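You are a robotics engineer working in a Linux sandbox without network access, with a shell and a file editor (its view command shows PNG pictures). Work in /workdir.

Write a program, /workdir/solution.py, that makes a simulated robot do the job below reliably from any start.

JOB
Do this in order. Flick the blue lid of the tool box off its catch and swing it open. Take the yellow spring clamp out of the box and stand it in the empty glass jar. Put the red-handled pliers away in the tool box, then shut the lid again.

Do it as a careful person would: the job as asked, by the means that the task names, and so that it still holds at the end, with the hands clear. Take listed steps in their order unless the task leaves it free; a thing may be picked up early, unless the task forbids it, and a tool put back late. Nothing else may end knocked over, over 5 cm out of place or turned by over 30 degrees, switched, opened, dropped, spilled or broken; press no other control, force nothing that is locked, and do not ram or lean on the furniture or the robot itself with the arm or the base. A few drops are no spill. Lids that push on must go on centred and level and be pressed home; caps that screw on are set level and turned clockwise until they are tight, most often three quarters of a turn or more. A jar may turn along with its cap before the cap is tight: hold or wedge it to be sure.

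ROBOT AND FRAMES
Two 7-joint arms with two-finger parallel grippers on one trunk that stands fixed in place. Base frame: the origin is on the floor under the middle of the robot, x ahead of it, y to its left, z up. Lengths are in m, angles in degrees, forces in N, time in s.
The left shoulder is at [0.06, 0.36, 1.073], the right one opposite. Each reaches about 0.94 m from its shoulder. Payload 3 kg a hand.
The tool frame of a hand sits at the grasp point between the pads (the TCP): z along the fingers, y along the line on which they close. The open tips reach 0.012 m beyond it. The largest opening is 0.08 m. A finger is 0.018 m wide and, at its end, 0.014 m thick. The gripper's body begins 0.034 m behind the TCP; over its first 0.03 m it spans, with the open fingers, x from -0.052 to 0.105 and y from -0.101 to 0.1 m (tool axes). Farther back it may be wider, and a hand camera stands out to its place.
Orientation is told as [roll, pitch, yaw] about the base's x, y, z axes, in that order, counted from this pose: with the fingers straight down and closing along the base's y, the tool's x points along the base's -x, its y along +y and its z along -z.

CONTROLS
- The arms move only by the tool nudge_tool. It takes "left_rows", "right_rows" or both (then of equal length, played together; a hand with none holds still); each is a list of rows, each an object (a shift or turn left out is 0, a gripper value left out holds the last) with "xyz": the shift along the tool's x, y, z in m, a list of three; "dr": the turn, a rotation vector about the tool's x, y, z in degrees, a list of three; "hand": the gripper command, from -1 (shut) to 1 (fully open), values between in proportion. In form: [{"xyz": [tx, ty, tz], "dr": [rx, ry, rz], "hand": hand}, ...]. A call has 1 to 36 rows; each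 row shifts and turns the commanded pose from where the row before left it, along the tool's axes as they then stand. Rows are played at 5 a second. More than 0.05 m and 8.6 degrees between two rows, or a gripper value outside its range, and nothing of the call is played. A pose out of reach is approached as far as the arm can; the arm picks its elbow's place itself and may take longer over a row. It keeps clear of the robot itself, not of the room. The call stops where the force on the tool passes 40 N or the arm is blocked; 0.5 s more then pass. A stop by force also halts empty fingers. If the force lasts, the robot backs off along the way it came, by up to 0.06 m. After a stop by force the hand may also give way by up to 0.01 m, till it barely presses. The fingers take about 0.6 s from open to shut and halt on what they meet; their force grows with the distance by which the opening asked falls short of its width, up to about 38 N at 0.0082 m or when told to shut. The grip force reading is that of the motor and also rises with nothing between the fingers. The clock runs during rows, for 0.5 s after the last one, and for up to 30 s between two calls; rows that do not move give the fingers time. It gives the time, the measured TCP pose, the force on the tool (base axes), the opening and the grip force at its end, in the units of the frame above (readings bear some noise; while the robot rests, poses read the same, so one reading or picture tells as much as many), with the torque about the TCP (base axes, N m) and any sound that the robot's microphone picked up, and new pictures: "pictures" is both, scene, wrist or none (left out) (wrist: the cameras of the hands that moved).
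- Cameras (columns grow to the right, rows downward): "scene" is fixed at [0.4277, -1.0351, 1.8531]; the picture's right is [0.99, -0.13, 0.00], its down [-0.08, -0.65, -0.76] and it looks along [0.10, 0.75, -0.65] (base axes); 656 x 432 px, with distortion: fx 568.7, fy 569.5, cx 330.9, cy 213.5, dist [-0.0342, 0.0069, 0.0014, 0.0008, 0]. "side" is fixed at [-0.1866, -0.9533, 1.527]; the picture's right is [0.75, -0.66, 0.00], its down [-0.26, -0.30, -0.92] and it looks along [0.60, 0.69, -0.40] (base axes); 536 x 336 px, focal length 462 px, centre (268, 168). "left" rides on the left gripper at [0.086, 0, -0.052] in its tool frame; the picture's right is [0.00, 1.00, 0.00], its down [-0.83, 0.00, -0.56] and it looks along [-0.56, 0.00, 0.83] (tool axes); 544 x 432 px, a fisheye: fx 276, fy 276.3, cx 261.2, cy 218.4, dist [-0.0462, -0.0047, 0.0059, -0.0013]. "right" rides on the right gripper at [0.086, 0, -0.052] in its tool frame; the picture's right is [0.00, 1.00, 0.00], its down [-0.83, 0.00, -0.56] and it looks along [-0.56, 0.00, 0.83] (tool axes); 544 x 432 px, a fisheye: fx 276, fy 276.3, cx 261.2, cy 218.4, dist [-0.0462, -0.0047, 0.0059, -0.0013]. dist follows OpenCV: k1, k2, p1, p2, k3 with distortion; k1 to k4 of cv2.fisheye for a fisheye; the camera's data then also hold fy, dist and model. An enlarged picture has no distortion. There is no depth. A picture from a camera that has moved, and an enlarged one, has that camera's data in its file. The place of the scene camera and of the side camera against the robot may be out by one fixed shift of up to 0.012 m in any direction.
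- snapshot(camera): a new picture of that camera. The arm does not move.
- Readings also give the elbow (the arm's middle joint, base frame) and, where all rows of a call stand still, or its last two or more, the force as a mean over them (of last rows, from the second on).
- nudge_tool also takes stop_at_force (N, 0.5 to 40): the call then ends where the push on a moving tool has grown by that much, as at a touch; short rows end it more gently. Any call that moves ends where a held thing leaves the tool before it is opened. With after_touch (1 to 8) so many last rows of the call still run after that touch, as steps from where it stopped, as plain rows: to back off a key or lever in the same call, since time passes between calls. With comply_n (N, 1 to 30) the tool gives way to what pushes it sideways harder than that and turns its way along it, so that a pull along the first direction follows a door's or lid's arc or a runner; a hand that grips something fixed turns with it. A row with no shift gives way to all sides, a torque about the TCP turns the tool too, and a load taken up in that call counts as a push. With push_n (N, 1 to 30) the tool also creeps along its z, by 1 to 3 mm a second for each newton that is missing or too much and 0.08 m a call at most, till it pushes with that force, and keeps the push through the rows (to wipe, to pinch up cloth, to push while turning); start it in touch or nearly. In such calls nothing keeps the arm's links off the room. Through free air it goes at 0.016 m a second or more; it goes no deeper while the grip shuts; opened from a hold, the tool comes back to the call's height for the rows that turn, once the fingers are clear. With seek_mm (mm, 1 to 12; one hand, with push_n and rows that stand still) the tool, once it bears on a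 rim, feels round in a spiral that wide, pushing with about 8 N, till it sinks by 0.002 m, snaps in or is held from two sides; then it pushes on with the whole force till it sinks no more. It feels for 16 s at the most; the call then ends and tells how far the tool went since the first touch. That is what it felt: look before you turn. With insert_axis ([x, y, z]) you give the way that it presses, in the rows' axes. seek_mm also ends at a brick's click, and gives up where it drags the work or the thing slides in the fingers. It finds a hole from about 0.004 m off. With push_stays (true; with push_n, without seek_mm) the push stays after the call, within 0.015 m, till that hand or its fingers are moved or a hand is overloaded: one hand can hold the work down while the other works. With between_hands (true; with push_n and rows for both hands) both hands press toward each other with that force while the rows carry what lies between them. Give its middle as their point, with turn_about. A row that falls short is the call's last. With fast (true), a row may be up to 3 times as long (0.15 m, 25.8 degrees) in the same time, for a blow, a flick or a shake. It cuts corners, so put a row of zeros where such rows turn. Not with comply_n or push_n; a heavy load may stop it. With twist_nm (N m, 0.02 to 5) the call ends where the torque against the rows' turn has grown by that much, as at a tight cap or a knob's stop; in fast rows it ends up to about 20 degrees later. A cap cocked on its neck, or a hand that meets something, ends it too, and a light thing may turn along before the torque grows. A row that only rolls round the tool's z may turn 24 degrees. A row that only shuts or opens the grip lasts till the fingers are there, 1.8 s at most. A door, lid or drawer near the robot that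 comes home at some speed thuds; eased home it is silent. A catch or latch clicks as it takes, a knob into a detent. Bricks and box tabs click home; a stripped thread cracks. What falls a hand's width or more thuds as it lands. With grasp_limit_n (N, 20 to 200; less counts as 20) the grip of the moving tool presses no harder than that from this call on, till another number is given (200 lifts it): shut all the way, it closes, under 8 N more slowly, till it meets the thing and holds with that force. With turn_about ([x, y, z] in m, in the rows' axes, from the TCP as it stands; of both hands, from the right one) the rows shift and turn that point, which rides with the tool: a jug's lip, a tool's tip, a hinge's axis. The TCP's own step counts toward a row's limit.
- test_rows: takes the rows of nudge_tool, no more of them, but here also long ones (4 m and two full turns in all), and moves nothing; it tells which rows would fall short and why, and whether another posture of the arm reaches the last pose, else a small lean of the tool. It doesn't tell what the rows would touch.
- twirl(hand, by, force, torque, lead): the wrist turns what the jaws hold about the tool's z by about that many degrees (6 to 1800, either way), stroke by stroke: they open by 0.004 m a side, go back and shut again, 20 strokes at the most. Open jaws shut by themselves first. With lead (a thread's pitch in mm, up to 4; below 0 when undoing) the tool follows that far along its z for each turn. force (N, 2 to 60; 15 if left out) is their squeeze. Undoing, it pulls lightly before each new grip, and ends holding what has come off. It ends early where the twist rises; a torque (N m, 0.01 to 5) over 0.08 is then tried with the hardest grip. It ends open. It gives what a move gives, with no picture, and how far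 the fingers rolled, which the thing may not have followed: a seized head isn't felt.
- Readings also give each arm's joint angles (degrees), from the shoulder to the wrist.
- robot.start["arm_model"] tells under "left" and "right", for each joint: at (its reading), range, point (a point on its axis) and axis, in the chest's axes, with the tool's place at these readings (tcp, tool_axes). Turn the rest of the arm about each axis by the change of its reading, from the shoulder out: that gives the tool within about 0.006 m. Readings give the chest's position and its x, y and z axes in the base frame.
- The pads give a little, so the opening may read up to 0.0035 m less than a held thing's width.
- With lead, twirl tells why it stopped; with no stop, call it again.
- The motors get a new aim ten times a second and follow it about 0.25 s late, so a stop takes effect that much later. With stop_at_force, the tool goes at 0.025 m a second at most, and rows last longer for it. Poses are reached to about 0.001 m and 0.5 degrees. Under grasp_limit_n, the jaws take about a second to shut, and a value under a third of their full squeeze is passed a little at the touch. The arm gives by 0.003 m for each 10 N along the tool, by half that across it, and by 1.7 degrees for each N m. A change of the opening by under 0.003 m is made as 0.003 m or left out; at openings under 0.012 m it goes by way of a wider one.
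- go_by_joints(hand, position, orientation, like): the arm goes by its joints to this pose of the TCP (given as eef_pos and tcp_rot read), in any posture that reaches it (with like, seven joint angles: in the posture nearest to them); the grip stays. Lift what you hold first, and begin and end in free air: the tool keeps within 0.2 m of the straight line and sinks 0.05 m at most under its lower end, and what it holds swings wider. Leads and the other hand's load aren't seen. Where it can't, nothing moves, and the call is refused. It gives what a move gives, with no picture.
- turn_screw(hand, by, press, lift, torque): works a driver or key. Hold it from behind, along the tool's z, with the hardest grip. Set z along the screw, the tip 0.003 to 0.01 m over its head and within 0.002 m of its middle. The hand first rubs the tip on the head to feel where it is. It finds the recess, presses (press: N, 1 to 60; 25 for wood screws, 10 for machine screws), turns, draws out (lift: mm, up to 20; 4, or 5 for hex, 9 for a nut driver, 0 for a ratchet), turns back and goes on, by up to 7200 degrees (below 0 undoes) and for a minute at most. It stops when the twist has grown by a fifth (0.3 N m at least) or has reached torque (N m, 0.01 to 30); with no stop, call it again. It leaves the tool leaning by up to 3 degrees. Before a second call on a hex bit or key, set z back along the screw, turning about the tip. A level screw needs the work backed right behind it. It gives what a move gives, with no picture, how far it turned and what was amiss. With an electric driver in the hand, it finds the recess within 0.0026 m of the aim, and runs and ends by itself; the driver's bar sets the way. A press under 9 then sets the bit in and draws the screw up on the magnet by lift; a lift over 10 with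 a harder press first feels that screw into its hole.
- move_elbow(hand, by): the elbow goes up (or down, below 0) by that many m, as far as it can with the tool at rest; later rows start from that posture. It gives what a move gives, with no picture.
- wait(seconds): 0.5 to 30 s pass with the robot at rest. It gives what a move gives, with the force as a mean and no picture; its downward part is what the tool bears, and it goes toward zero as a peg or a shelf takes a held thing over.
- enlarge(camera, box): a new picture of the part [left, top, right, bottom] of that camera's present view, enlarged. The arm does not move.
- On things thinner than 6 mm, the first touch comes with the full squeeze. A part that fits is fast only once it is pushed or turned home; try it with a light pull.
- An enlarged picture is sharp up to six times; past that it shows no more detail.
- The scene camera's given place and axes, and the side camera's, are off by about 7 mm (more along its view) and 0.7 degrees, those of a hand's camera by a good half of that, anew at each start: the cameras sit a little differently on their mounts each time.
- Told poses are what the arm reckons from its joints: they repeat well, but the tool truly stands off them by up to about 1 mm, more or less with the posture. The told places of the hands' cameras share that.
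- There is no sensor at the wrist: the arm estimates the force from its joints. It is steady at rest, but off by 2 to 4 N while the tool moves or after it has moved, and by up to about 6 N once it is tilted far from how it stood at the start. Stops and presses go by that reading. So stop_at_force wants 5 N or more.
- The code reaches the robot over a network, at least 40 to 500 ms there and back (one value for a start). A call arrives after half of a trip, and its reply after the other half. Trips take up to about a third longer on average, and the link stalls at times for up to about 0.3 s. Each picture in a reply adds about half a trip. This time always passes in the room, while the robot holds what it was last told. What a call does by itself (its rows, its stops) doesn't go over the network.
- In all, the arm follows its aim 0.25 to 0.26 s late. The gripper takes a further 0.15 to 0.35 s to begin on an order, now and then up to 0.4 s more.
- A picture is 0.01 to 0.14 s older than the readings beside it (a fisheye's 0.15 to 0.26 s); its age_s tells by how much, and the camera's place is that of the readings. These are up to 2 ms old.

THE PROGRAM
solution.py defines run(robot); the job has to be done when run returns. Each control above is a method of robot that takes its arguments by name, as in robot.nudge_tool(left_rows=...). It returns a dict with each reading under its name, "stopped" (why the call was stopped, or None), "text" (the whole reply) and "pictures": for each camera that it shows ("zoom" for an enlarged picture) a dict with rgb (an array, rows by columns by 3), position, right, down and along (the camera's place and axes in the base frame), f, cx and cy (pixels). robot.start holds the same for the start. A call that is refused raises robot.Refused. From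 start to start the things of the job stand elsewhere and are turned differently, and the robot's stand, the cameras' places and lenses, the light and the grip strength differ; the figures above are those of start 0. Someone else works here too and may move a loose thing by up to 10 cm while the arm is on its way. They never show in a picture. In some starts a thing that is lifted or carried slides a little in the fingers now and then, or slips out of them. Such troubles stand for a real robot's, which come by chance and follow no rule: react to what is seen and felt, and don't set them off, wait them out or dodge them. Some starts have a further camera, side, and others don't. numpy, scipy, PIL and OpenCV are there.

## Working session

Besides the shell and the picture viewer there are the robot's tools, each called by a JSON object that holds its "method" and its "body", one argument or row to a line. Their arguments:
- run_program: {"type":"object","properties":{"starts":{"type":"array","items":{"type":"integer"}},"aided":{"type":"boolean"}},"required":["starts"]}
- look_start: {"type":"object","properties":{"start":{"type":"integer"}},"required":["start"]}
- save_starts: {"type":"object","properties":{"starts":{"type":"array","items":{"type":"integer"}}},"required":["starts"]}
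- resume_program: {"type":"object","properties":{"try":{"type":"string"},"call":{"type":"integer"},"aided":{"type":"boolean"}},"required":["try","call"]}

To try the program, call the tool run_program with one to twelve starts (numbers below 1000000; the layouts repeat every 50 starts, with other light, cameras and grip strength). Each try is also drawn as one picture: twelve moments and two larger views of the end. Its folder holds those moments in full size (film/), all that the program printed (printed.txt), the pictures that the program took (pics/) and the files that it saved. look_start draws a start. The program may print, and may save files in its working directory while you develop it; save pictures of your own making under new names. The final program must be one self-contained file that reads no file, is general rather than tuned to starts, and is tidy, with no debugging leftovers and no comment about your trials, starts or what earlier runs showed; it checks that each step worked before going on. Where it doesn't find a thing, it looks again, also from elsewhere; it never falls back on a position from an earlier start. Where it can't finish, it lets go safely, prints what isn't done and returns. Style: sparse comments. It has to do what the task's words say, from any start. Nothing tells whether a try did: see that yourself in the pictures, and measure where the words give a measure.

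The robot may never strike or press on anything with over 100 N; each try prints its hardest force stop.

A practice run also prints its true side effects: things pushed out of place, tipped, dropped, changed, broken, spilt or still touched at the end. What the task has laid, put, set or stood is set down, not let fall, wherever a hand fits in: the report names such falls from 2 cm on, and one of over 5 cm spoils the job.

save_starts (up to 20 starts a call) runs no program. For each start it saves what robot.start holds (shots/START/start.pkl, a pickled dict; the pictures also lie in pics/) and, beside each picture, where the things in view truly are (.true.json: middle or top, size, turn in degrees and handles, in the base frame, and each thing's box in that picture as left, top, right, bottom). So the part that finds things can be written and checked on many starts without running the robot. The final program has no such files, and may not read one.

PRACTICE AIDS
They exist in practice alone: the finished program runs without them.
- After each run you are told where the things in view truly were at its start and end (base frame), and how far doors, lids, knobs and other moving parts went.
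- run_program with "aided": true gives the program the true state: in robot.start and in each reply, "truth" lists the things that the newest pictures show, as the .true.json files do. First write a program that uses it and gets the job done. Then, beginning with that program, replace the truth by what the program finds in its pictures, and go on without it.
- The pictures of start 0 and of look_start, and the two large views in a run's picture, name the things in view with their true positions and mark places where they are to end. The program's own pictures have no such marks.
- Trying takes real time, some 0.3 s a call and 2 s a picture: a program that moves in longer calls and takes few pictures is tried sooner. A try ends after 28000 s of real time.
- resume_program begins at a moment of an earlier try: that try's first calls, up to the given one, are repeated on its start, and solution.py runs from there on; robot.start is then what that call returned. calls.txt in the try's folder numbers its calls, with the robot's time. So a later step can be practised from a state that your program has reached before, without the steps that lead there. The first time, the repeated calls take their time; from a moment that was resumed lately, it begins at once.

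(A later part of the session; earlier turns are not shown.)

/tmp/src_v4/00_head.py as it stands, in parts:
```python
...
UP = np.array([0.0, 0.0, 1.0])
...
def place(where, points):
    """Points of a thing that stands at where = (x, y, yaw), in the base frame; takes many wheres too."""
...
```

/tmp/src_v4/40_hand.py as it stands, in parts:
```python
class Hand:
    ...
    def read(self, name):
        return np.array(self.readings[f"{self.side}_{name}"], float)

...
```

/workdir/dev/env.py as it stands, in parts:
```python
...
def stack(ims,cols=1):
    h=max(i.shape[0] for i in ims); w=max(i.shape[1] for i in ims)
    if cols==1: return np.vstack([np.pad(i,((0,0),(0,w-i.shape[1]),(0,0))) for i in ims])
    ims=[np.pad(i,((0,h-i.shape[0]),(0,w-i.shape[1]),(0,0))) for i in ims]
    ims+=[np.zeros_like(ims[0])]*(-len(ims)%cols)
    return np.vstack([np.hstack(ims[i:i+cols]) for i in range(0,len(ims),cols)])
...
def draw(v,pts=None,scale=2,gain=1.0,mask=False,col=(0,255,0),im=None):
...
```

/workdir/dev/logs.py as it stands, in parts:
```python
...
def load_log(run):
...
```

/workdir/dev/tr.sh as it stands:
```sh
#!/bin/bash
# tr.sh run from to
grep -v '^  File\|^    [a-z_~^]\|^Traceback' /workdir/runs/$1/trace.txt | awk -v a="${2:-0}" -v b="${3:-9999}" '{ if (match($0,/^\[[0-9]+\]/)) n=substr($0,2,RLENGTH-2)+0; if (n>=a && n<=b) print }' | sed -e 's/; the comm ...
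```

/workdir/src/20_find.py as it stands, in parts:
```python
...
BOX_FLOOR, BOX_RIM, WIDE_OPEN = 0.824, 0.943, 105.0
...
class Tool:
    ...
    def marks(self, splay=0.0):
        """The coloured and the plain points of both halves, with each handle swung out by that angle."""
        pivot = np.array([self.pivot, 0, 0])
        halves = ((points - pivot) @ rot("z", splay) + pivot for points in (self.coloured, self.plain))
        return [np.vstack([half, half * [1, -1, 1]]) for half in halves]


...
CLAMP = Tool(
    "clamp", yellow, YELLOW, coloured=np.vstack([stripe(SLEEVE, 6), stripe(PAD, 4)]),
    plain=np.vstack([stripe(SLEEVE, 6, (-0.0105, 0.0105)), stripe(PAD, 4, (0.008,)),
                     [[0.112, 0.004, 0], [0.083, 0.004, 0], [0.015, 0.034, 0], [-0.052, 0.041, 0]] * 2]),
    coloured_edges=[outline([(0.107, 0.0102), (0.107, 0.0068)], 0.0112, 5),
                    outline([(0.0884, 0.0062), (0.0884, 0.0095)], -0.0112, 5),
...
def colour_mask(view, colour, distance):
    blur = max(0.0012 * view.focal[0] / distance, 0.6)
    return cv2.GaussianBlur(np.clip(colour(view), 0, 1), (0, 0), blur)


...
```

```bash
cd /workdir; grep -n "stop" runs/037_start32/trace.txt | cut -c1-330; echo ----; W=230 dev/tr.sh 037_start33 24 48
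```

```text
58:[34] nudge right t=63.7 [0.6965, 0.0497, 0.8392] [0.0, 0.2, 0.1] F [-0.2, -0.5, -0.4] op 0.0661 10.8 q [23, 55, 14, 69, -14, 57, 39] stopped in row 4 (right hand): the held thing left the tool; the commanded pose is now the measured one
92:[52] nudge right t=94.5 [0.5877, -0.2873, 0.9567] [-1.6, -52.7, 30.9] F [-1.5, 2.8, 0.0] op 0.0549 23.9 q [5, 2, 4, 139, 127, 20, -143] stopped in row 4 (right hand): the force on the tool changed by as much as was asked; the commanded pose now lies on the row's line, as far along as the tool got
133:[74] nudge left t=137.2 [0.6719, 0.0506, 0.8373] [-0.1, 0.9, 42.4] F [-1.1, 2.1, -0.8] op 0.0479 23.6 q [10, 43, 20, 94, -17, 47, 79] stops so far: 1, the hardest at 40 N stopped in row 3 (left hand): the force on the tool passed its limit at 40 N (the readings are from after the stop); the commanded pose is now the measured
134:[75] nudge left t=139.0 [0.672, 0.0505, 0.8374] [-0.1, 0.9, 42.4] F [-0.6, 2.0, -1.1] op 0.064 0.1 q [10, 43, 20, 94, -17, 46, 79] stops so far: 1, the hardest at 40 N
135:[76] nudge left t=142.1 [0.6718, 0.0506, 1.0246] [-0.1, 0.8, 42.4] F [-0.4, 0.3, -0.3] op 0.064 0.1 q [8, 28, 23, 88, -11, 66, 75] stops so far: 1, the hardest at 40 N
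140:[78] nudge left t=147.8 [0.3412, 0.399, 1.3302] [0.1, 0.0, 44.7] F [0.2, -0.6, -0.7] op 0.064 0.1 q [-9, -43, 0, 118, 0, 105, 36] stops so far: 1, the hardest at 40 N
142:[79] nudge right t=153.2 [0.7872, 0.0486, 1.1825] [-0.5, 42.5, 179.9] F [-0.9, 1.1, 1.6] op 0.0794 0.1 q [11, 40, 35, 63, -55, 54, -125] stops so far: 1, the hardest at 40 N
146:[81] nudge right t=155.4 [0.8393, 0.0506, 1.1851] [-0.6, 43.5, 179.8] F [-1.1, 1.4, 0.3] op 0.0794 0.0 q [23, 60, 32, 27, -54, 62, -138] stops so far: 1, the hardest at 40 N
147:[82] nudge right t=157.0 [0.8377, 0.0522, 1.183] [-0.1, 43.9, -179.4] F [-0.5, 1.6, 0.4] op 0.0794 0.1 q [20, 56, 32, 34, -55, 59, -136] stops so far: 1, the hardest at 40 N
148:[83] nudge right t=158.5 [0.8322, 0.0518, 1.1601] [-0.1, 44.1, -179.4] F [1.2, 2.5, 2.2] op 0.0794 0.1 q [16, 51, 32, 47, -56, 54, -130] stops so far: 1, the hardest at 40 N
149:[84] nudge right t=160.2 [0.8323, 0.0514, 1.1601] [-0.1, 44.3, -179.5] F [-2.7, 0.6, 2.5] op 0.0696 24.0 q [16, 51, 32, 47, -57, 54, -130] stops so far: 1, the hardest at 40 N
150:[85] nudge right t=168.0 [0.566, 0.0479, 0.9641] [-3.5, 88.9, 177.7] F [-6.0, 4.7, 3.8] op 0.07 23.9 q [29, 25, 22, 126, -130, 75, -30] stops so far: 1, the hardest at 40 N
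151:[86] nudge right t=169.2 [0.5656, 0.048, 0.9608] [-3.1, 89.7, 178.0] F [-5.2, 5.5, 5.6] op 0.07 23.8 q [30, 26, 22, 126, -130, 76, -29] stops so far: 1, the hardest at 40 N
152:[87] nudge right t=170.1 [0.5654, 0.0481, 0.9572] [-14.5, 90.0, 166.6] F [-5.6, 5.3, 5.4] op 0.07 24.0 q [30, 26, 22, 125, -131, 77, -29] heard: click stops so far: 1, the hardest at 40 N
153:[88] nudge right t=170.9 [0.5654, 0.0481, 0.957] [-13.0, 90.0, 168.1] F [-5.5, 5.6, 5.1] op 0.07 24.3 q [30, 26, 22, 125, -131, 77, -29] stops so far: 1, the hardest at 40 N
154:[89] nudge right t=172.5 [0.5654, 0.048, 0.9569] [-12.4, 90.0, 168.7] F [-0.8, 5.3, 1.2] op 0.0798 0.2 q [30, 26, 22, 125, -131, 77, -29] stops so far: 1, the hardest at 40 N
155:[90] nudge right t=173.7 [0.5424, 0.0477, 0.9575] [-21.0, 90.0, 160.1] F [-0.8, 5.7, -0.2] op 0.0798 0.0 q [31, 25, 23, 128, -129, 79, -28] stops so far: 1, the hardest at 40 N
156:[91] nudge right t=175.1 [0.4925, 0.0463, 0.9624] [127.3, 89.7, -51.9] F [-0.5, 3.9, 0.2] op 0.0798 0.0 q [34, 21, 25, 134, -124, 82, -27] stops so far: 1, the hardest at 40 N
157:[92] nudge right t=175.8 [0.4908, 0.0478, 0.9652] [-5.1, 90.0, 175.7] F [-0.1, 5.1, -1.1] op 0.0798 0.0 q [34, 20, 26, 134, -123, 82, -28] stops so far: 1, the hardest at 40 N
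159:[93] nudge right t=177.6 [0.4911, 0.0484, 0.9659] [-105.7, 89.6, 75.1] F [0.2, 4.6, -0.7] op 0.0 18.3 q [34, 20, 26, 134, -123, 82, -27] stops so far: 1, the hardest at 40 N
163:[95] nudge right t=182.9 [0.3394, -0.4006, 1.3292] [0.1, -0.4, 45.1] F [0.6, -0.4, -1.1] op 0.0 18.8 q [19, -46, -14, 118, -10, 106, -39] stops so far: 1, the hardest at 40 N
----
[24] look right lid: [0.891, -0.001, 1.039] now=103.5; clamp: [0.737, 0.032, 0.835] yaw=-162.0 tilt=0 foot=[0.823, 0.848]; box: [0.719, -0.001, 0.881] yaw=-90.0 tilt=0 foot=[0.82, 0.943]
 > fit_box 6 [] (([ 0.7225, -0.001 , 0.0404]), (102.56940310137117), (0.9402985074626866))
== move_clamp
== take_clamp
== locate
[25] go_by right t=56.2 [0.7964, 0.0332, 1.1509] [-30.7, 30.0, 122.6] F [1.1, 1.8, -3.9] op 0.08 0.1 q [24, 38, 12, 64, -43, 51, -80]
[26] go_by right t=58.2 [0.7096, 0.1083, 1.1386] [-22.3, 1.1, 91.4] F [1.4, 0.9, -2.3] op 0.08 0.1 q [40, 40, -3, 56, -13, 67, -50]
[27] go_by right t=60.0 [0.7203, 0.0304, 1.0513] [-7.5, -0.9, 44.0] F [0.9, 2.3, -1.6] op 0.08 0.1 q [48, 47, -29, 57, 14, 77, -18]
[28] go_by right t=61.8 [0.7178, -0.0012, 1.0596] [-0.1, -0.1, -0.1] F [-1.1, 0.3, -3.1] op 0.08 0.0 q [58, 53, -56, 58, 41, 86, 13]
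 travel right [ 59. 55. -60. 58. 45. 88. 12.] True
[29] look right 
 > fit_box 7 [] (([ 0.7177, -0.0013, 0.3449]), (104.9961786015704), (0.7777777777777778))
 > find_lying 7 ['clamp'] (([ 0.7587, 0.0633, 197.75 ]), (0.91368103))
== hover
[30] nudge right t=64.5 [0.7245, 0.0517, 0.9754] [0.1, -14.7, 17.8] F [-0.8, -0.4, -2.2] op 0.08 0.0 q [68, 54, -54, 75, 46, 57, -6]
 travel right [ 68. 54. -54. 75. 45. 57. -6.] True
[31] look right 
 > find_lying 8 ['clamp'] (([ 0.7598, 0.0621, 197. ]), (0.88899124))
[32] nudge right t=66.8 [0.7594, 0.0623, 0.8904] [0.0, -15.1, 17.2] F [-0.8, 2.2, -3.8] op 0.08 0.1 q [59, 66, -48, 62, 47, 54, -3]
[33] look right 
 > find_lying 9 ['clamp'] (([ 0.7653, 0.0648, 198.125 ]), (0.48857987))
[34] nudge right t=69.1 [0.7255, 0.0505, 0.9744] [0.1, -15.1, 17.2] F [1.4, 0.6, -2.0] op 0.08 0.0 q [68, 54, -54, 76, 45, 56, -5]
Trying to stand the clamp in the jar: the clamp went out of sight.
== move_clamp
== take_clamp
== locate
[35] nudge right t=72.2 [0.7124, -0.0005, 1.0592] [-0.2, 0.1, 0.2] F [-0.1, 0.4, -0.1] op 0.08 0.0 q [59, 51, -55, 60, 40, 86, 13]
 travel right [ 59. 52. -56. 60. 41. 86. 12.] True
[36] look right 
 > fit_box 10 [] (([ 0.7174, -0.0008, 0.2766]), (104.99349989349567), (0.8095238095238095))
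 > find_lying 10 ['clamp'] (([ 0.7582, 0.0638, 197.75 ]), (0.9130727))
== hover
[37] nudge right t=74.9 [0.7244, 0.053, 0.9756] [0.0, -15.0, 17.7] F [-0.7, -0.4, -2.7] op 0.08 0.1 q [67, 54, -53, 75, 44, 56, -5]
 travel right [ 67. 53. -52. 76. 43. 56. -5.] True
[38] look right 
 > find_lying 11 ['clamp'] (([ 0.7604, 0.0627, 197.375 ]), (0.8572012))
[39] nudge right t=77.4 [0.7601, 0.0638, 0.8895] [0.0, -15.0, 17.7] F [1.4, -0.1, -1.6] op 0.08 0.1 q [59, 66, -48, 62, 47, 54, -4]
[40] look right 
 > find_lying 12 ['clamp'] (([ 0.7584, 0.0624, 198.125 ]), (0.44105765))
[41] nudge right t=79.7 [0.7255, 0.0521, 0.9737] [0.0, -15.0, 17.2] F [-0.2, 0.4, -3.1] op 0.08 0.1 q [68, 54, -53, 75, 45, 56, -5]
Trying to stand the clamp in the jar: the clamp went out of sight.
== move_clamp
== take_clamp
== locate
[42] nudge right t=82.2 [0.7123, -0.0003, 1.0596] [-0.2, -0.2, 0.4] F [0.2, 0.7, -0.5] op 0.08 0.0 q [59, 51, -55, 61, 39, 85, 13]
 travel right [ 59. 52. -56. 60. 41. 86. 12.] True
[43] look right 
 > fit_box 13 [] (([ 0.7176, -0.0009, 0.2713]), (104.99863927232359), (0.8412698412698413))
 > find_lying 13 ['clamp'] (([ 0.7583, 0.0633, 197.375 ]), (0.9158968))
== hover
[44] nudge right t=85.6 [0.7357, 0.0558, 0.9778] [0.0, -9.9, 17.1] F [-2.0, 0.3, -3.0] op 0.08 0.2 q [61, 58, -52, 64, 43, 67, -2]
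 travel right [ 61. 57. -50. 64. 42. 66. -2.] True
[45] look right 
 > find_lying 14 ['clamp'] (([ 0.7594, 0.0626, 197.375 ]), (0.9283519))
[46] nudge right t=87.9 [0.759, 0.0628, 0.8906] [0.0, -9.9, 17.2] F [-0.1, 0.2, -1.9] op 0.08 0.1 q [54, 68, -46, 54, 44, 63, 0]
[47] look right 
 > find_lying 15 ['clamp'] (([ 0.7608, 0.0629, 198.125 ]), (0.66950536))
[48] nudge right t=89.8 [0.7542, 0.0612, 0.8674] [0.1, -9.9, 18.0] F [0.1, 0.5, -1.4] op 0.08 0.1 q [56, 69, -48, 57, 48, 60, -3]
```

```bash
cd /workdir; grep -n "== " runs/037_start36/trace.txt | head -30; W=250 dev/tr.sh 037_start36 44 70
```

```text
1:== survey
6:== open_lid
14:== flick
22:== flick
30:== raise_lid
45:== move_clamp
46:== take_clamp
47:== locate
55:== hover
73:== aim_at_jar
92:== stand_clamp
106:== stow_pliers
107:== locate
115:== hover
131:== aim_at_box
141:== lay_down
148:== shut_lid
149:== lower_lid
172:== let_go
[44] nudge right t=81.8 [0.6894, 0.0686, 1.0804] [0.2, -9.8, 11.5] F [-0.7, 0.2, -0.9] op 0.0675 9.8 q [25, 36, 15, 69, -14, 68, 29]
== aim_at_jar
[45] nudge right t=87.6 [0.6277, -0.4896, 1.1013] [-0.2, -25.0, 30.8] F [0.9, 0.3, -0.8] op 0.0675 10.3 q [-11, -3, -6, 123, 25, 45, -63]
 travel right [-13. -3. -3. 124. 26. 45. -63.] True
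[46] look right clamp: [0.624, -0.516, 1.065] yaw=-142.0 tilt=52 foot=[0.996, 1.133]
 > find_held 12 ['clamp'] (([-0.0001, -0.0006, 0.0125]), ([-22.1115, 0.2248, 0.0349]), (0.9210221492555406))
 > fit_held 12 ['clamp'] (([0.0037, 0.0003, 0.0131]), ([-26.0386, 0.3586, 0.063 ]), (0.7426470588235294))
 > find_jar 12 [] (([ 0.5675, -0.3817]), (0.07866248630342029))
[47] nudge right t=90.3 [0.5596, -0.3877, 1.0759] [-1.4, -64.0, 31.6] F [-0.4, -0.6, -0.8] op 0.0675 9.5 q [1, -18, -8, 149, 102, 33, -126]
[48] look right clamp: [0.58, -0.401, 1.037] yaw=-48.0 tilt=91 foot=[0.959, 1.114]
 > find_held 13 ['clamp'] (([-0.0003, 0.0003, 0.0123]), ([-21.7889, 0.9248, 0.0363]), (0.911821850183275))
 > fit_held 13 ['clamp'] (([ 0.0037, -0. , 0.0135]), ([-26.75 , 0.2032, 0.1161]), (0.8472222222222222))
 > jar_has_moved 13 [] False
[49] nudge right t=91.5 [0.5594, -0.3875, 1.0605] [-0.7, -63.6, 31.1] F [-0.5, 0.3, -0.6] op 0.0675 9.9 q [0, -17, -8, 149, 104, 33, -128]
[50] nudge right t=93.0 [0.5599, -0.3874, 1.0422] [-0.6, -63.5, 31.0] F [-0.7, 0.2, -0.2] op 0.0675 9.3 q [0, -14, -9, 149, 107, 34, -132]
[51] look right clamp: [0.579, -0.401, 1.003] yaw=-53.0 tilt=91 foot=[0.926, 1.081]
 > find_held 14 ['clamp'] (([-0.0011, -0.0001, 0.0127]), ([-21.5009, 0.7754, 0.0971]), (0.8897251442167494))
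 > fit_held 14 ['clamp'] (([0.0031, 0.0002, 0.0132]), ([-26.7736, 0.1934, 0.1679]), (0.8413793103448276))
 > find_jar 14 [] (([ 0.5662, -0.38 ]), (0.06114018835672518))
 > jar_has_moved 14 [] False
== stand_clamp
[52] nudge right t=96.8 [0.5603, -0.3879, 0.9782] [-1.2, -63.3, 31.5] F [-1.2, 2.1, -0.6] op 0.0675 9.5 q [0, -5, -9, 149, 116, 39, -145]
[53] nudge right t=98.7 [0.5604, -0.3879, 0.9781] [-0.8, -63.1, 31.3] F [-1.1, 0.7, -0.4] op 0.0542 20.9 q [0, -5, -9, 149, 116, 39, -144]
[54] nudge right t=100.4 [0.5608, -0.3885, 0.9573] [-0.8, -63.1, 31.3] F [-0.8, 0.6, -0.1] op 0.0542 21.5 q [-1, -2, -10, 148, 118, 41, -148]
[55] nudge right t=109.4 [0.5606, -0.3879, 0.9583] [-0.7, -63.1, 31.2] F [-0.8, 0.6, -0.1] op 0.0796 0.0 q [-1, -2, -10, 148, 118, 41, -147]
[56] nudge right t=110.9 [0.5606, -0.3878, 0.9745] [-0.7, -63.0, 31.3] F [0.1, 0.6, -4.0] op 0.08 1.1 q [0, -5, -9, 149, 116, 39, -145]
[57] nudge right t=114.0 [0.5605, -0.3882, 0.9751] [-1.1, -63.2, 31.6] F [-0.4, 0.8, 0.8] op 0.0546 20.7 q [-1, -5, -9, 149, 116, 40, -145]
[58] nudge right t=115.5 [0.5609, -0.3881, 0.9572] [-1.1, -63.2, 31.7] F [-0.1, 0.5, -0.6] op 0.0546 20.4 q [-1, -2, -10, 148, 118, 41, -148]
[59] nudge right t=117.5 [0.5612, -0.388, 0.9574] [-1.1, -63.2, 31.7] F [-0.6, 0.6, -0.2] op 0.08 0.0 q [-1, -2, -10, 148, 118, 41, -148]
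[60] nudge right t=118.9 [0.5129, -0.4166, 0.9719] [-1.1, -63.2, 31.6] F [-0.5, 0.5, -0.6] op 0.08 0.1 q [-4, -11, -13, 156, 110, 42, -145]
[61] nudge right t=119.8 [0.5107, -0.4145, 0.97] [-0.2, -63.5, 30.8] F [0.0, 0.6, -0.1] op 0.08 0.1 q [-4, -11, -13, 156, 111, 43, -145]
[62] look right clamp: [0.578, -0.404, 0.909] yaw=-101.0 tilt=86 foot=[0.831, 0.987]; jar: [0.566, -0.386, 0.876] yaw=173.0 tilt=0 foot=[0.82, 0.932]
 > standing_match 15 [] 0.49455732
[63] nudge right t=122.4 [0.511, -0.4148, 1.0893] [-0.2, -63.5, 30.8] F [-0.1, 0.5, -1.4] op 0.08 0.0 q [-5, -28, -9, 156, 91, 35, -119]
== stow_pliers
== locate
[64] nudge right t=126.5 [0.3393, -0.4005, 1.3303] [-0.1, 0.1, 44.7] F [-1.5, 0.1, 0.6] op 0.08 0.0 q [-25, -44, 9, 118, 6, 105, -62]
 travel right [-23. -44. 8. 118. 6. 105. -61.] True
[65] go_by left t=129.3 [0.4511, 0.3843, 1.2278] [2.1, 3.5, -19.9] F [1.2, -1.4, 1.1] op 0.08 0.2 q [-14, -29, 10, 124, 1, 87, -26]
[66] go_by left t=130.6 [0.5567, 0.379, 1.1207] [0.1, 0.1, 0.5] F [1.8, -1.7, 0.6] op 0.08 0.1 q [-17, -11, 14, 123, 3, 68, -4]
 travel left [-19. -11. 15. 123. 3. 67. -4.] True
[67] look left 
 > find_lying 16 ['pliers'] (([ 0.6327, 0.3183, 189. ]), (0.9600588))
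== hover
[68] go_by left t=134.2 [0.5967, 0.329, 1.0196] [-1.1, 2.2, 4.9] F [0.4, -0.6, 1.7] op 0.08 0.1 q [1, 2, 2, 123, 2, 57, 7]
[69] go_by left t=136.1 [0.633, 0.3186, 0.9745] [-0.2, 0.2, 9.1] F [-0.6, -1.6, 2.6] op 0.08 0.2 q [36, 13, -33, 119, 9, 50, 7]
 travel left [ 36. 13. -33. 120. 9. 50. 7.] True
[70] look left 
 > find_lying 17 ['pliers'] (([ 0.6315, 0.3186, 189.375 ]), (0.97696924))
```

```bash
cd /workdir; W=330 dev/tr.sh 037_start32 62 77; for s in 30 31 33 34 35 36 37 38; do grep -A3 "== lay_down" runs/037_start$s/trace.txt | cut -c1-210; done
```

```text
[62] nudge left t=113.1 [0.6049, 0.4496, 0.8828] [0.2, 0.0, -3.0] F [-1.3, 1.2, -0.8] op 0.0798 0.1 q [-28, 18, 19, 127, -10, 37, -6]
[63] look left 
 > find_lying 17 ['pliers'] (([ 0.6053, 0.4484, -3. ]), (0.9695736))
[64] nudge left t=114.3 [0.6049, 0.4489, 0.8607] [0.2, 0.0, -3.0] F [-0.6, 0.5, -0.9] op 0.0798 0.1 q [-27, 21, 18, 127, -11, 34, -4]
[65] nudge left t=116.0 [0.6057, 0.449, 0.833] [0.1, -0.1, -3.0] F [-1.4, 1.0, 0.1] op 0.0798 0.1 q [-26, 24, 16, 126, -13, 31, -3]
[66] nudge left t=118.1 [0.6053, 0.4491, 0.8329] [0.1, -0.1, -3.0] F [-0.9, 1.3, -0.4] op 0.0479 24.4 q [-26, 24, 16, 126, -13, 31, -3]
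[67] nudge left t=120.7 [0.6049, 0.4494, 0.973] [0.1, -0.1, -3.0] F [-1.2, 0.8, -2.2] op 0.0479 23.7 q [-28, 8, 20, 124, -4, 48, -10]
[68] look left pliers: [0.599, 0.442, 0.968] yaw=-2.0 tilt=1 foot=[0.959, 0.978]
 > find_held 18 ['pliers'] (([0.0015, 0. , 0.006 ]), ([-178.5 , -0.75, 180. ]), (0.9621335728539361))
 > fit_held 18 ['pliers'] (([0.0029, 0.0005, 0.0026]), ([178.9985, -0.0555, 179.9673]), (0.6101694915254238))
== aim_at_box
[69] nudge left t=125.1 [0.6621, 0.0506, 1.0587] [0.3, -0.1, 0.1] F [-1.5, 1.2, -3.5] op 0.0479 23.9 q [2, 27, 32, 88, -15, 70, 36]
 travel left [ 2. 27. 32. 87. -15. 70. 36.] True
[70] look left pliers: [0.657, 0.044, 1.053] yaw=0.0 tilt=1 foot=[1.044, 1.063]
 > fit_box 19 [] (([0.6692, 0.0488, 0.2597]), (104.94062843724855), (0.7105263157894737))
[71] nudge left t=127.8 [0.6712, 0.0513, 1.0231] [0.0, 1.0, 41.9] F [-0.1, -0.2, -3.5] op 0.0479 23.8 q [7, 29, 24, 88, -11, 66, 75]
 travel left [ 7. 29. 25. 88. -12. 66. 76.] True
[72] look left pliers: [0.673, 0.043, 1.018] yaw=42.0 tilt=0 foot=[1.01, 1.026]
 > find_held 20 ['pliers'] (([0.0021, 0.0005, 0.0043]), ([177.4993, 1.2578, 179.9658]), (0.9818570390701294))
 > fit_held 20 ['pliers'] (([ 0.0021, -0.0002, 0.0001]), ([-178.8697, -0.27 , 179.8862]), (0.6120689655172413))
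== lay_down
[73] nudge left t=135.9 [0.6718, 0.0512, 0.8463] [0.1, 1.0, 42.4] F [-1.6, 0.7, -2.2] op 0.0479 23.9 q [9, 42, 20, 94, -17, 48, 79]
[74] nudge left t=137.2 [0.6719, 0.0506, 0.8373] [-0.1, 0.9, 42.4] F [-1.1, 2.1, -0.8] op 0.0479 23.6 q [10, 43, 20, 94, -17, 47, 79] stops so far: 1, the hardest at 40 N stopped in row 3 (left hand): the force on the tool passed its limit at 40 N
[75] nudge left t=139.0 [0.672, 0.0505, 0.8374] [-0.1, 0.9, 42.4] F [-0.6, 2.0, -1.1] op 0.064 0.1 q [10, 43, 20, 94, -17, 46, 79] stops so far: 1, the hardest at 40 N
[76] nudge left t=142.1 [0.6718, 0.0506, 1.0246] [-0.1, 0.8, 42.4] F [-0.4, 0.3, -0.3] op 0.064 0.1 q [8, 28, 23, 88, -11, 66, 75] stops so far: 1, the hardest at 40 N
[77] look left lid: [0.842, 0.051, 1.037] now=105.0; pliers: [0.673, 0.042, 0.832] yaw=43.0 tilt=1 foot=[0.822, 0.841]
 > find_lying 21 ['pliers'] (([ 0.6719, 0.0505, 42.25 ]), (0.9727024))
== shut_lid
== lower_lid
== lay_down
[81] nudge left t=149.1 [0.6227, -0.0016, 0.849] [0.1, 0.4, -41.4] F [-0.6, 0.0, -2.0] op 0.0483 21.2 q [26, 37, 7, 99, -7, 45, -5]
[82] nudge left t=150.6 [0.6228, -0.0015, 0.8382] [0.0, 0.5, -41.4] F [-0.4, -0.6, -0.1] op 0.0483 21.7 q [26, 38, 7, 99, -7, 44, -4] stopped in row 3 (left hand): the force on the tool changed by as much as wa
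[83] nudge left t=152.6 [0.6228, -0.0016, 0.8382] [0.0, 0.5, -41.4] F [-0.2, -0.8, 0.3] op 0.0645 0.0 q [26, 38, 7, 99, -7, 44, -4]
== lay_down
[82] nudge left t=166.6 [0.6615, -0.0024, 0.8538] [0.0, 13.8, 34.8] F [1.1, -1.8, -0.7] op 0.048 32.6 q [-106, -84, 96, 78, 90, 97, 32]
[83] nudge left t=167.9 [0.6612, -0.0025, 0.8402] [-0.1, 13.8, 34.7] F [0.0, -0.2, 0.0] op 0.048 32.5 q [-107, -85, 97, 78, 91, 96, 31]
[84] nudge left t=170.0 [0.6611, -0.0026, 0.8387] [-0.1, 13.7, 34.8] F [0.1, -1.6, -0.7] op 0.064 0.0 q [-107, -85, 98, 78, 91, 96, 31]
== lay_down
[96] nudge left t=197.5 [0.7173, -0.0033, 0.8515] [0.2, 6.3, 41.9] F [-0.1, -0.1, -1.1] op 0.048 37.2 q [64, 81, -75, 64, 79, 86, 44]
[97] nudge left t=199.1 [0.7177, -0.0027, 0.8449] [0.2, 6.1, 42.0] F [1.0, 0.6, 0.3] op 0.0478 36.7 q [64, 81, -75, 64, 79, 85, 44] stopped in row 3 (left hand): the force on the tool changed by as much as was 
[98] nudge left t=201.2 [0.7174, -0.0039, 0.8447] [0.1, 6.1, 42.3] F [-0.3, -0.5, 0.0] op 0.064 0.0 q [64, 81, -75, 65, 79, 85, 44]
== lay_down
[84] nudge left t=156.6 [0.6751, -0.0025, 0.8482] [0.0, -0.4, -40.9] F [0.4, -0.9, -0.7] op 0.0482 34.7 q [70, 61, -54, 83, 53, 63, -36]
[85] nudge left t=158.2 [0.6751, -0.0021, 0.8381] [0.0, -0.3, -40.9] F [0.7, -0.8, 2.3] op 0.0482 34.9 q [69, 62, -54, 83, 53, 62, -36] stopped in row 3 (left hand): the force on the tool changed by as much as 
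[86] nudge left t=160.0 [0.675, -0.0022, 0.8381] [0.0, -0.3, -40.9] F [0.8, -1.1, 2.7] op 0.0638 0.1 q [69, 62, -54, 83, 53, 62, -36]
== lay_down
[72] nudge left t=155.6 [0.6721, 0.0502, 0.847] [0.2, -0.1, -42.2] F [0.9, -0.7, -2.4] op 0.0482 34.4 q [17, 40, 12, 94, -11, 46, -9]
[73] nudge left t=157.3 [0.6727, 0.0503, 0.8377] [0.2, -0.1, -42.2] F [0.1, 0.7, 0.4] op 0.0482 34.2 q [17, 41, 11, 94, -11, 45, -9] stopped in row 3 (left hand): the force on the tool changed by as much as was
[74] nudge left t=159.9 [0.6723, 0.0502, 0.8374] [0.2, -0.1, -42.1] F [0.4, -0.1, 0.0] op 0.0641 0.1 q [17, 41, 11, 94, -11, 45, -9]
== lay_down
[82] nudge left t=160.9 [0.6721, 0.0004, 0.8514] [-0.3, -1.6, 43.8] F [0.6, -2.6, -0.8] op 0.048 20.6 q [50, 46, -24, 87, 21, 50, 63]
[83] nudge left t=162.1 [0.672, 0.0004, 0.8376] [-0.1, -1.6, 43.9] F [-0.2, -1.4, 3.4] op 0.0484 20.2 q [50, 48, -24, 87, 21, 49, 63]
[84] nudge left t=164.6 [0.6716, 0.0005, 0.8368] [0.0, -1.6, 43.9] F [1.0, -2.0, 1.4] op 0.0644 0.2 q [50, 48, -24, 87, 21, 49, 63]
== lay_down
[74] nudge left t=136.3 [0.7234, -0.0011, 0.8481] [0.0, 0.4, 42.4] F [0.4, 0.1, -1.2] op 0.0484 26.9 q [51, 59, -34, 69, 34, 62, 56]
[75] nudge left t=137.6 [0.7239, -0.0008, 0.8375] [0.0, 0.4, 42.4] F [-0.5, -0.1, -1.1] op 0.0486 26.9 q [50, 60, -34, 69, 34, 61, 56] stopped in row 3 (left hand): the force on the tool changed by as much as w
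[76] nudge left t=140.0 [0.724, -0.0011, 0.8376] [-0.1, 0.3, 42.4] F [-0.6, 0.0, 0.9] op 0.0645 0.0 q [50, 60, -34, 69, 34, 61, 56]
== lay_down
[84] nudge left t=184.4 [0.7226, 0.0004, 0.8499] [0.0, 0.1, -42.1] F [0.7, 0.9, 1.4] op 0.0484 22.1 q [18, 54, 16, 71, -15, 58, -7]
[85] nudge left t=185.8 [0.7216, 0.0005, 0.8389] [0.0, 0.2, -42.1] F [-0.4, 0.9, 7.3] op 0.0484 21.8 q [18, 54, 15, 71, -15, 57, -7]
[86] nudge left t=188.9 [0.7216, 0.0004, 0.8389] [0.0, 0.2, -42.1] F [1.4, -0.8, 3.0] op 0.0645 0.0 q [18, 54, 15, 71, -15, 57, -7]
```

```bash
cd /workdir; cat dev/logs.py dev/env.py | head -80; ls runs/037_start33 runs/037_start33/pics | head -60
```

```text
exec(open('/workdir/dev/env.py').read())
def load_log(run):
    d=glob.glob(f'/workdir/runs/{run}*')[0] if not run.startswith('/') else run
    L=pickle.load(open(d+'/log.pkl','rb')); V={}; C=[]
    for e in L:
        if e[0]=='view':
            i=e[2]; p=dict(i['picture']); p['rgb']=cv2.imdecode(p['rgb'],1)
            v=View(p,i['mount']); v.mask_gripper(i['pose'],i['opening']); v.pose=i['pose']; v.truth=i['truth']; v.opening=i['opening']; v.picture=p; v.mount=i['mount']; v.side=i['side']; V[e[1]]=v
        else: C.append(e)
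    return V,C
def true_box(T):
    l=T['tool box lid']; ax=l['axis']; yaw=np.degrees(np.arctan2(-ax[0],ax[1])); c=place([*l['pivot'][:2],yaw],[-0.106,0,0])
    return np.array([*c[:2],yaw]),l['now']
import pickle,json,glob,sys,time
for f in sorted(glob.glob('/workdir/src/[0-8]*.py')): exec(compile(open(f).read(),f,'exec'))
np.set_printoptions(precision=4,suppress=True,linewidth=200)
def loadpic(path):
    p=json.load(open(path.replace('.png','.json'))); p['rgb']=cv2.imread(path)[...,::-1].copy(); return p
def start(s): return pickle.load(open(f'/workdir/shots/{s}/start.pkl','rb'))
def mounts(s):
    st=start(s); return {h:find_mount(st['pictures'][h],st[h+'_opening'])[0] for h in HANDS}
def rect(v,o,ex,ey,ru,rv,res,gain=1,step=0.01):
    us=np.arange(ru[0],ru[1],res*np.sign(ru[1]-ru[0])); vs=np.arange(rv[0],rv[1],res*np.sign(rv[1]-rv[0]))
    g=np.array(o)+us[None,:,None]*np.array(ex)+vs[:,None,None]*np.array(ey)
    uv=v.project(g).astype(np.float32)
    im=cv2.remap(v.rgb,uv[...,0],uv[...,1],cv2.INTER_CUBIC)
    im=np.clip(255*(im[...,::-1]/255.*gain)**0.7,0,255).astype(np.uint8).copy()
    U=[(i,a) for a in np.arange(-1,1.5,step) for i in [np.abs(us-a).argmin()] if abs(us[i]-a)<res]
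    V=[(i,a) for a in np.arange(-1,1.5,step) for i in [np.abs(vs-a).argmin()] if abs(vs[i]-a)<res]
    for i,a in U:
        cv2.putText(im,'%d'%round(a*1000),(int(i)-10,12),0,0.33,(0,255,255))
        for j,b in V: im[j,i]=(0,255,255)
    for j,b in V: cv2.putText(im,'%d'%round(b*1000),(1,int(j)+4),0,0.33,(0,255,255))
    return im
def stack(ims,cols=1):
    h=max(i.shape[0] for i in ims); w=max(i.shape[1] for i in ims)
    if cols==1: return np.vstack([np.pad(i,((0,0),(0,w-i.shape[1]),(0,0))) for i in ims])
    ims=[np.pad(i,((0,h-i.shape[0]),(0,w-i.shape[1]),(0,0))) for i in ims]
    ims+=[np.zeros_like(ims[0])]*(-len(ims)%cols)
    return np.vstack([np.hstack(ims[i:i+cols]) for i in range(0,len(ims),cols)])
def tool_pose(view):
    """tool pose from the told camera place"""
    R=view.axes.T@CAMERA_AXES
    u,_,v=np.linalg.svd(R); R=u@v
    return view.position-R@CAMERA_PLACE,R
_m={}
def wview(path,s,opening=0.08):
    h='left' if 'left' in path else 'right'
    if s not in _m: _m[s]=mounts(s)
    p=loadpic(path); pose=tool_pose(View(p)); v=View(p,_m[s][h]); v.mask_gripper(pose,opening); v.pose=pose; return v
def draw(v,pts=None,scale=2,gain=1.0,mask=False,col=(0,255,0),im=None):
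    if im is None:
        im=np.clip(255*(v.rgb[...,::-1]/255.*gain)**0.7,0,255).astype(np.uint8)
        if mask: im=(im*(0.5+0.5*v.open[...,None])).astype(np.uint8)
        im=cv2.resize(im,None,fx=scale,fy=scale,interpolation=cv2.INTER_CUBIC)
    if pts is not None:
        for u in v.project(np.reshape(pts,(-1,3))):
            if np.abs(u).max()<2000: cv2.circle(im,tuple(((u+0.5)*scale-0.5).round().astype(int).tolist()),1,col,-1)
    return im
def things(s,cam='scene'):
    d=json.load(open(f'/workdir/shots/{s}/pics/000_{cam}.true.json'))
    L=d if isinstance(d,list) else [v for v in d.values() if isinstance(v,list)][0]
    return {t['name']:t for t in L}
def all_things(s):
    T={}
    for cam in ('side','scene','left','right'):
        try: T.update(things(s,cam))
        except FileNotFoundError: pass
    return T
def start_box(s):
    l=all_things(s)['tool box lid']; ax=l['axis']; yaw=np.degrees(np.arctan2(-ax[0],ax[1])); c=place([*l['pivot'][:2],yaw],[-0.106,0,0]); return np.array([*c[:2],yaw])
runs/037_start33:
calls.txt
film
film.png
log.pkl
pics
printed.txt
solution.py
trace.txt

runs/037_start33/pics:
000_left.json
000_left.png
000_right.json
000_right.png
000_scene.json
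000_scene.png
000_side.json
000_side.png
001_right.json
001_right.png
002_left.json
002_left.png
009_right.json
009_right.png
017_right.json
017_right.png
021_right.json
021_right.png
032_right.json
032_right.png
038_right.json
038_right.png
041_right.json
041_right.png
043_right.json
043_right.png
047_right.json
047_right.png
049_right.json
049_right.png
052_right.json
052_right.png
055_right.json
055_right.png
058_right.json
058_right.png
061_right.json
061_right.png
071_right.json
071_right.png
075_right.json
075_right.png
077_right.json
077_right.png
081_right.json
081_right.png
094_right.json
094_right.png
101_left.json
```

```bash
cd /workdir; cat > /tmp/a.py <<'E'
exec(open('/workdir/dev/logs.py').read())
V,C=load_log('037_start33')
ims=[]
for e in C:
    if e[0]=='find_lying' and e[1] in (8,9,12,15):
        v=V[e[1]]; where,m=e[3]
        col,pl=CLAMP.marks(0)
        z=BOX_FLOOR+0.6*CLAMP.thickness
        im=draw(v,place(where,col+z*UP),scale=1,mask=True)
        im=draw(v,place(where,pl+z*UP),scale=1,col=(0,0,255),im=im)
        mask=colour_mask(v,yellow,v.position[2]-z)
        ims+= [im, cv2.cvtColor((mask*255).astype(np.uint8),cv2.COLOR_GRAY2BGR)]
cv2.imwrite('/tmp/a.png',stack(ims,4))
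E
python /tmp/a.py
```

```text
(no output)
```

View /tmp/a.png

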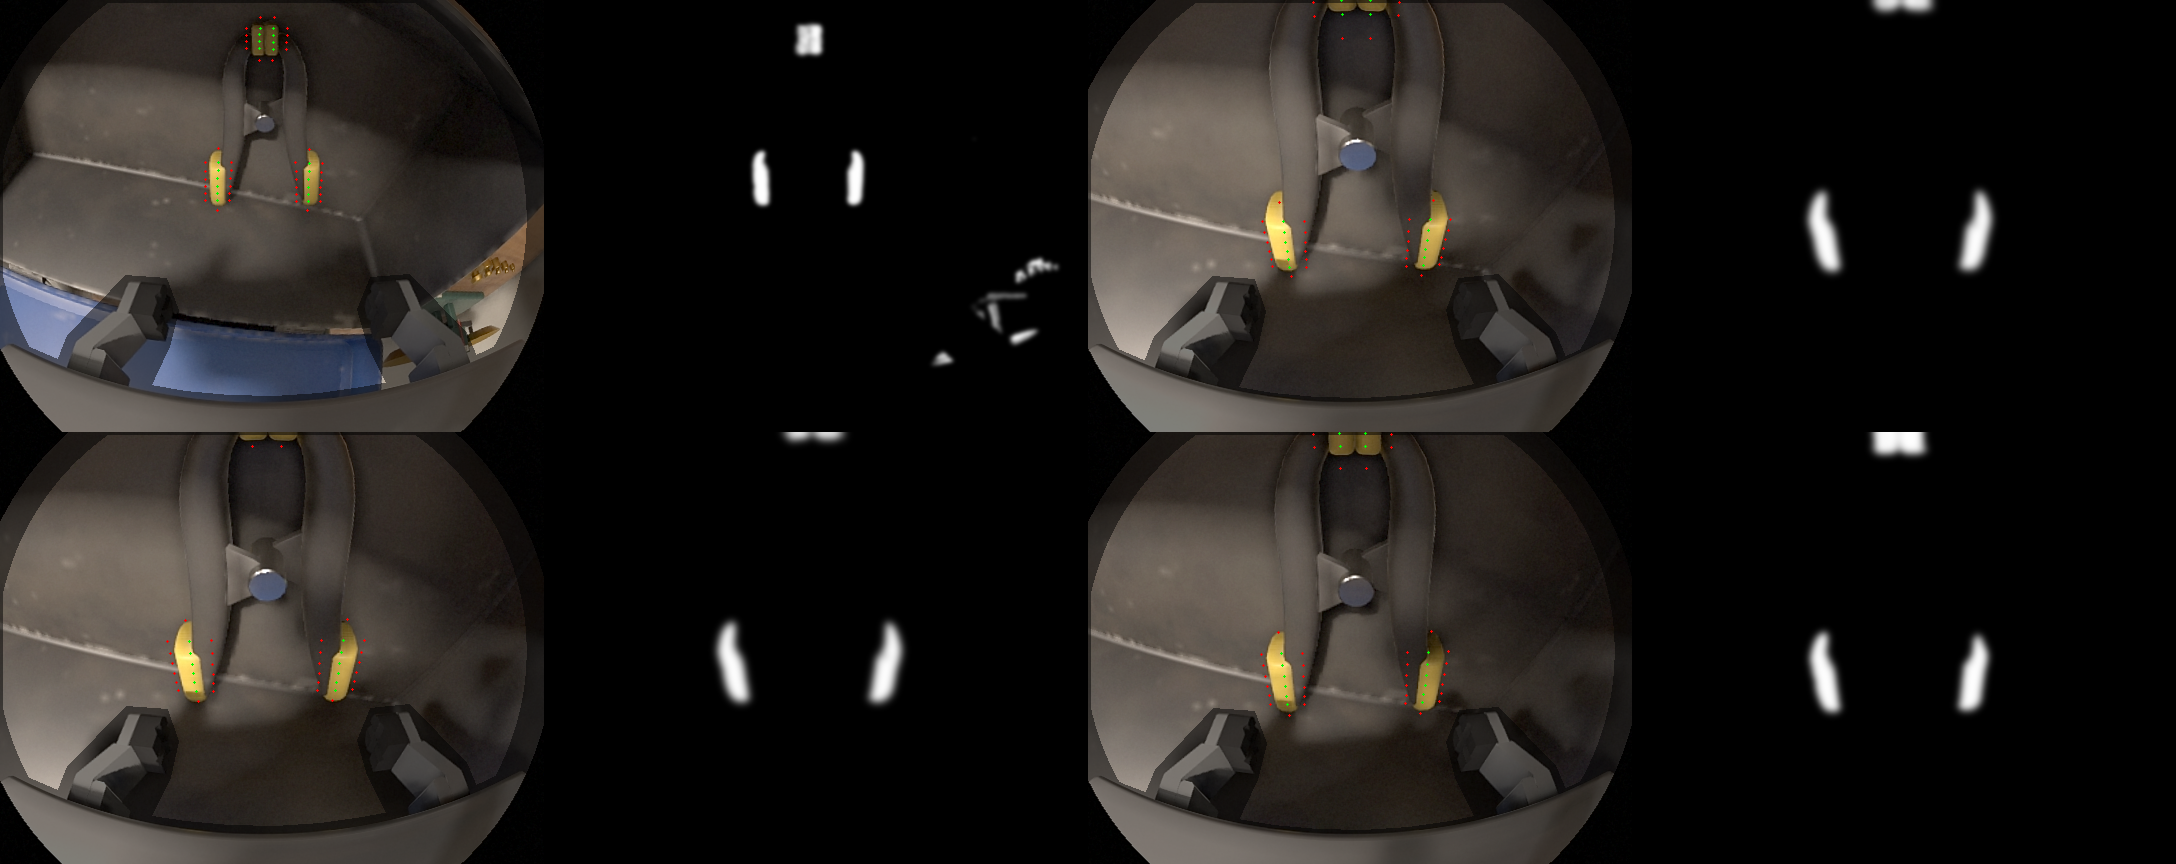

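```bash
cd /workdir; for r in runs/036_* runs/037_*; do echo -n "$(basename $r) "; grep -A12 "== stand_clamp" $r/trace.txt | tail -13 | awk '/^\[/{n++; if(n==3||n==5||n==7){match($0,/, 0\.9[0-9]+\]/); z=substr($0,RSTART+2,RLENGTH-3); match($0,/F \[[^]]*\]/); f=substr($0,RSTART,RLENGTH); match($0,/op [0-9.]+ [0-9.]+/); printf "%s %s %s %s| ", z, f, substr($0,RSTART,RLENGTH), ($0~/stopped/?"STOP":"")}} /look/{match($0,/clamp:[^;]*/); printf "%s", substr($0,RSTART+22,RLENGTH-22)}'; echo; done
```

```text
036_start18 0.9504 F [0.1, -0.6, 1.5] op 0.054 34.0 | 0.968 F [1.0, -0.7, 0.7] op 0.0799 0.0 | 0.9566 F [1.7, -0.2, 0.6] op 0.0551 33.9 STOP|  0.904] yaw=-37.0 tilt=91 foot=[0.826, 0.981]
036_start20 0.9548 F [-1.4, 1.2, 0.9] op 0.0538 41.9 | 0.9729 F [0.7, -0.6, -0.5] op 0.0799 0.2 | 0.9612 F [0.5, 0.7, 1.3] op 0.055 43.6 STOP|  0.904] yaw=-70.0 tilt=89 foot=[0.826, 0.981]
036_start21 0.9532 F [-0.4, 1.4, -0.3] op 0.0537 42.9 | 0.9707 F [0.2, 0.1, -3.2] op 0.0799 0.5 | 0.958 F [-0.1, 0.5, 0.7] op 0.0548 43.5 STOP|  0.905] yaw=-78.0 tilt=88 foot=[0.827, 0.983]
036_start23 0.9562 F [0.0, 0.3, -1.4] op 0.0537 31.4 | 0.9743 F [-0.3, 1.5, -2.5] op 0.0799 0.1 | 0.9634 F [1.4, 0.2, -0.8] op 0.0551 34.7 STOP|  0.905] yaw=-67.0 tilt=89 foot=[0.827, 0.983]
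036_start24 0.9515 F [0.6, -0.8, 2.5] op 0.0541 27.0 | 0.9693 F [0.3, 0.1, 1.3] op 0.0801 0.0 | 0.9576 F [0.9, -1.1, 2.2] op 0.0553 26.9 STOP|  0.904] yaw=-31.0 tilt=90 foot=[0.827, 0.982]
036_start25 0.9516 F [2.2, 1.4, 0.7] op 0.054 27.9 | 0.9693 F [2.4, 2.6, -3.8] op 0.08 0.3 | 0.9564 F [1.6, 2.3, -0.8] op 0.0552 27.5 STOP|  0.904] yaw=-55.0 tilt=90 foot=[0.826, 0.981]
036_start26 0.9521 F [0.4, -0.7, 0.5] op 0.054 37.9 | 0.9695 F [1.1, -0.5, -2.9] op 0.08 1.8 | 0.957 F [1.5, -0.3, -0.2] op 0.0553 38.0 STOP|  0.904] yaw=-29.0 tilt=90 foot=[0.827, 0.981]
036_start27 0.9527 F [-1.3, 1.8, 0.8] op 0.0541 35.0 | 0.9711 F [-1.3, 2.3, 0.3] op 0.0796 0.1 | 0.9598 F [-1.4, 1.2, 1.6] op 0.0552 34.5 STOP|  0.904] yaw=-55.0 tilt=90 foot=[0.827, 0.982]
036_start28 0.9522 F [-0.2, 0.3, -1.6] op 0.0541 24.7 | 0.9695 F [-1.7, -0.2, -4.1] op 0.0799 0.1 | 0.9557 F [-0.6, -1.1, -0.2] op 0.0547 24.6 STOP|  0.904] yaw=-62.0 tilt=90 foot=[0.826, 0.981]
036_start29 0.9503 F [0.4, 0.3, 2.1] op 0.0536 43.8 | 0.9684 F [-0.2, 0.5, 0.7] op 0.0799 0.0 | 0.9569 F [1.2, -0.5, 4.5] op 0.0547 38.2 STOP| 0.905] yaw=-53.0 tilt=91 foot=[0.827, 0.983]
037_start30 0.9501 F [-0.3, 1.3, 2.6] op 0.054 21.8 | 0.9684 F [1.0, 2.3, 0.2] op 0.0801 0.1 | 0.9555 F [0.9, 0.7, -0.1] op 0.0552 21.7 STOP|  0.904] yaw=-16.0 tilt=91 foot=[0.827, 0.982]
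037_start31 0.9504 F [0.3, 2.2, 0.4] op 0.054 32.4 | 0.9682 F [0.0, 2.5, -1.6] op 0.08 0.0 | 0.958 F [0.1, 1.7, 0.6] op 0.0552 33.2 STOP|  0.904] yaw=-60.0 tilt=90 foot=[0.826, 0.982]
037_start32 0.9498 F [-0.2, 1.9, -0.1] op 0.0539 24.1 | 0.9681 F [-0.6, 3.5, -1.6] op 0.0798 0.1 | 0.9567 F [-1.5, 2.8, 0.0] op 0.0549 23.9 STOP| .905] yaw=-59.0 tilt=90 foot=[0.827, 0.982]
037_start33 0.9541 F [-0.2, 0.3, -4.4] op 0.054 38.4 | 0.9723 F [1.2, 0.2, -7.8] op 0.08 0.9 | 0.9576 F [0.3, 0.2, -3.0] op 0.0548 38.3 STOP|  0.905] yaw=-106.0 tilt=87 foot=[0.827, 0.983]
037_start34 0.9517 F [1.1, 0.2, 0.7] op 0.054 34.1 | 0.9701 F [0.7, -0.1, -1.0] op 0.0799 0.1 | 0.9589 F [0.2, -0.8, 0.5] op 0.0552 34.3 STOP|  0.904] yaw=-71.0 tilt=89 foot=[0.826, 0.982]
037_start35 0.9523 F [0.0, 1.4, 0.3] op 0.0535 33.7 | 0.971 F [-0.2, 1.3, -1.4] op 0.0801 0.1 | 0.9603 F [-0.7, 0.8, 0.2] op 0.0543 33.7 STOP|  0.905] yaw=-54.0 tilt=88 foot=[0.827, 0.983]
037_start36 0.9573 F [-0.8, 0.6, -0.1] op 0.0542 21.5 | 0.9745 F [0.1, 0.6, -4.0] op 0.08 1.1 | 0.9572 F [-0.1, 0.5, -0.6] op 0.0546 20.4 |  0.909] yaw=-101.0 tilt=86 foot=[0.831, 0.987]
037_start37 0.959 F [1.2, -0.3, -1.4] op 0.0543 27.3 | 0.9769 F [0.5, -0.3, -3.9] op 0.0801 0.7 | 0.9618 F [0.3, 0.1, -2.7] op 0.0551 26.2 STOP| .905] yaw=-126.0 tilt=83 foot=[0.826, 0.983]
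037_start38 0.9546 F [-0.3, 2.4, 3.2] op 0.0543 21.7 | 0.9721 F [-1.1, 0.4, -1.0] op 0.0801 1.0 | 0.9598 F [0.8, 0.2, 0.9] op 0.0554 21.9 STOP|  0.905] yaw=-85.0 tilt=88 foot=[0.827, 0.983]
```

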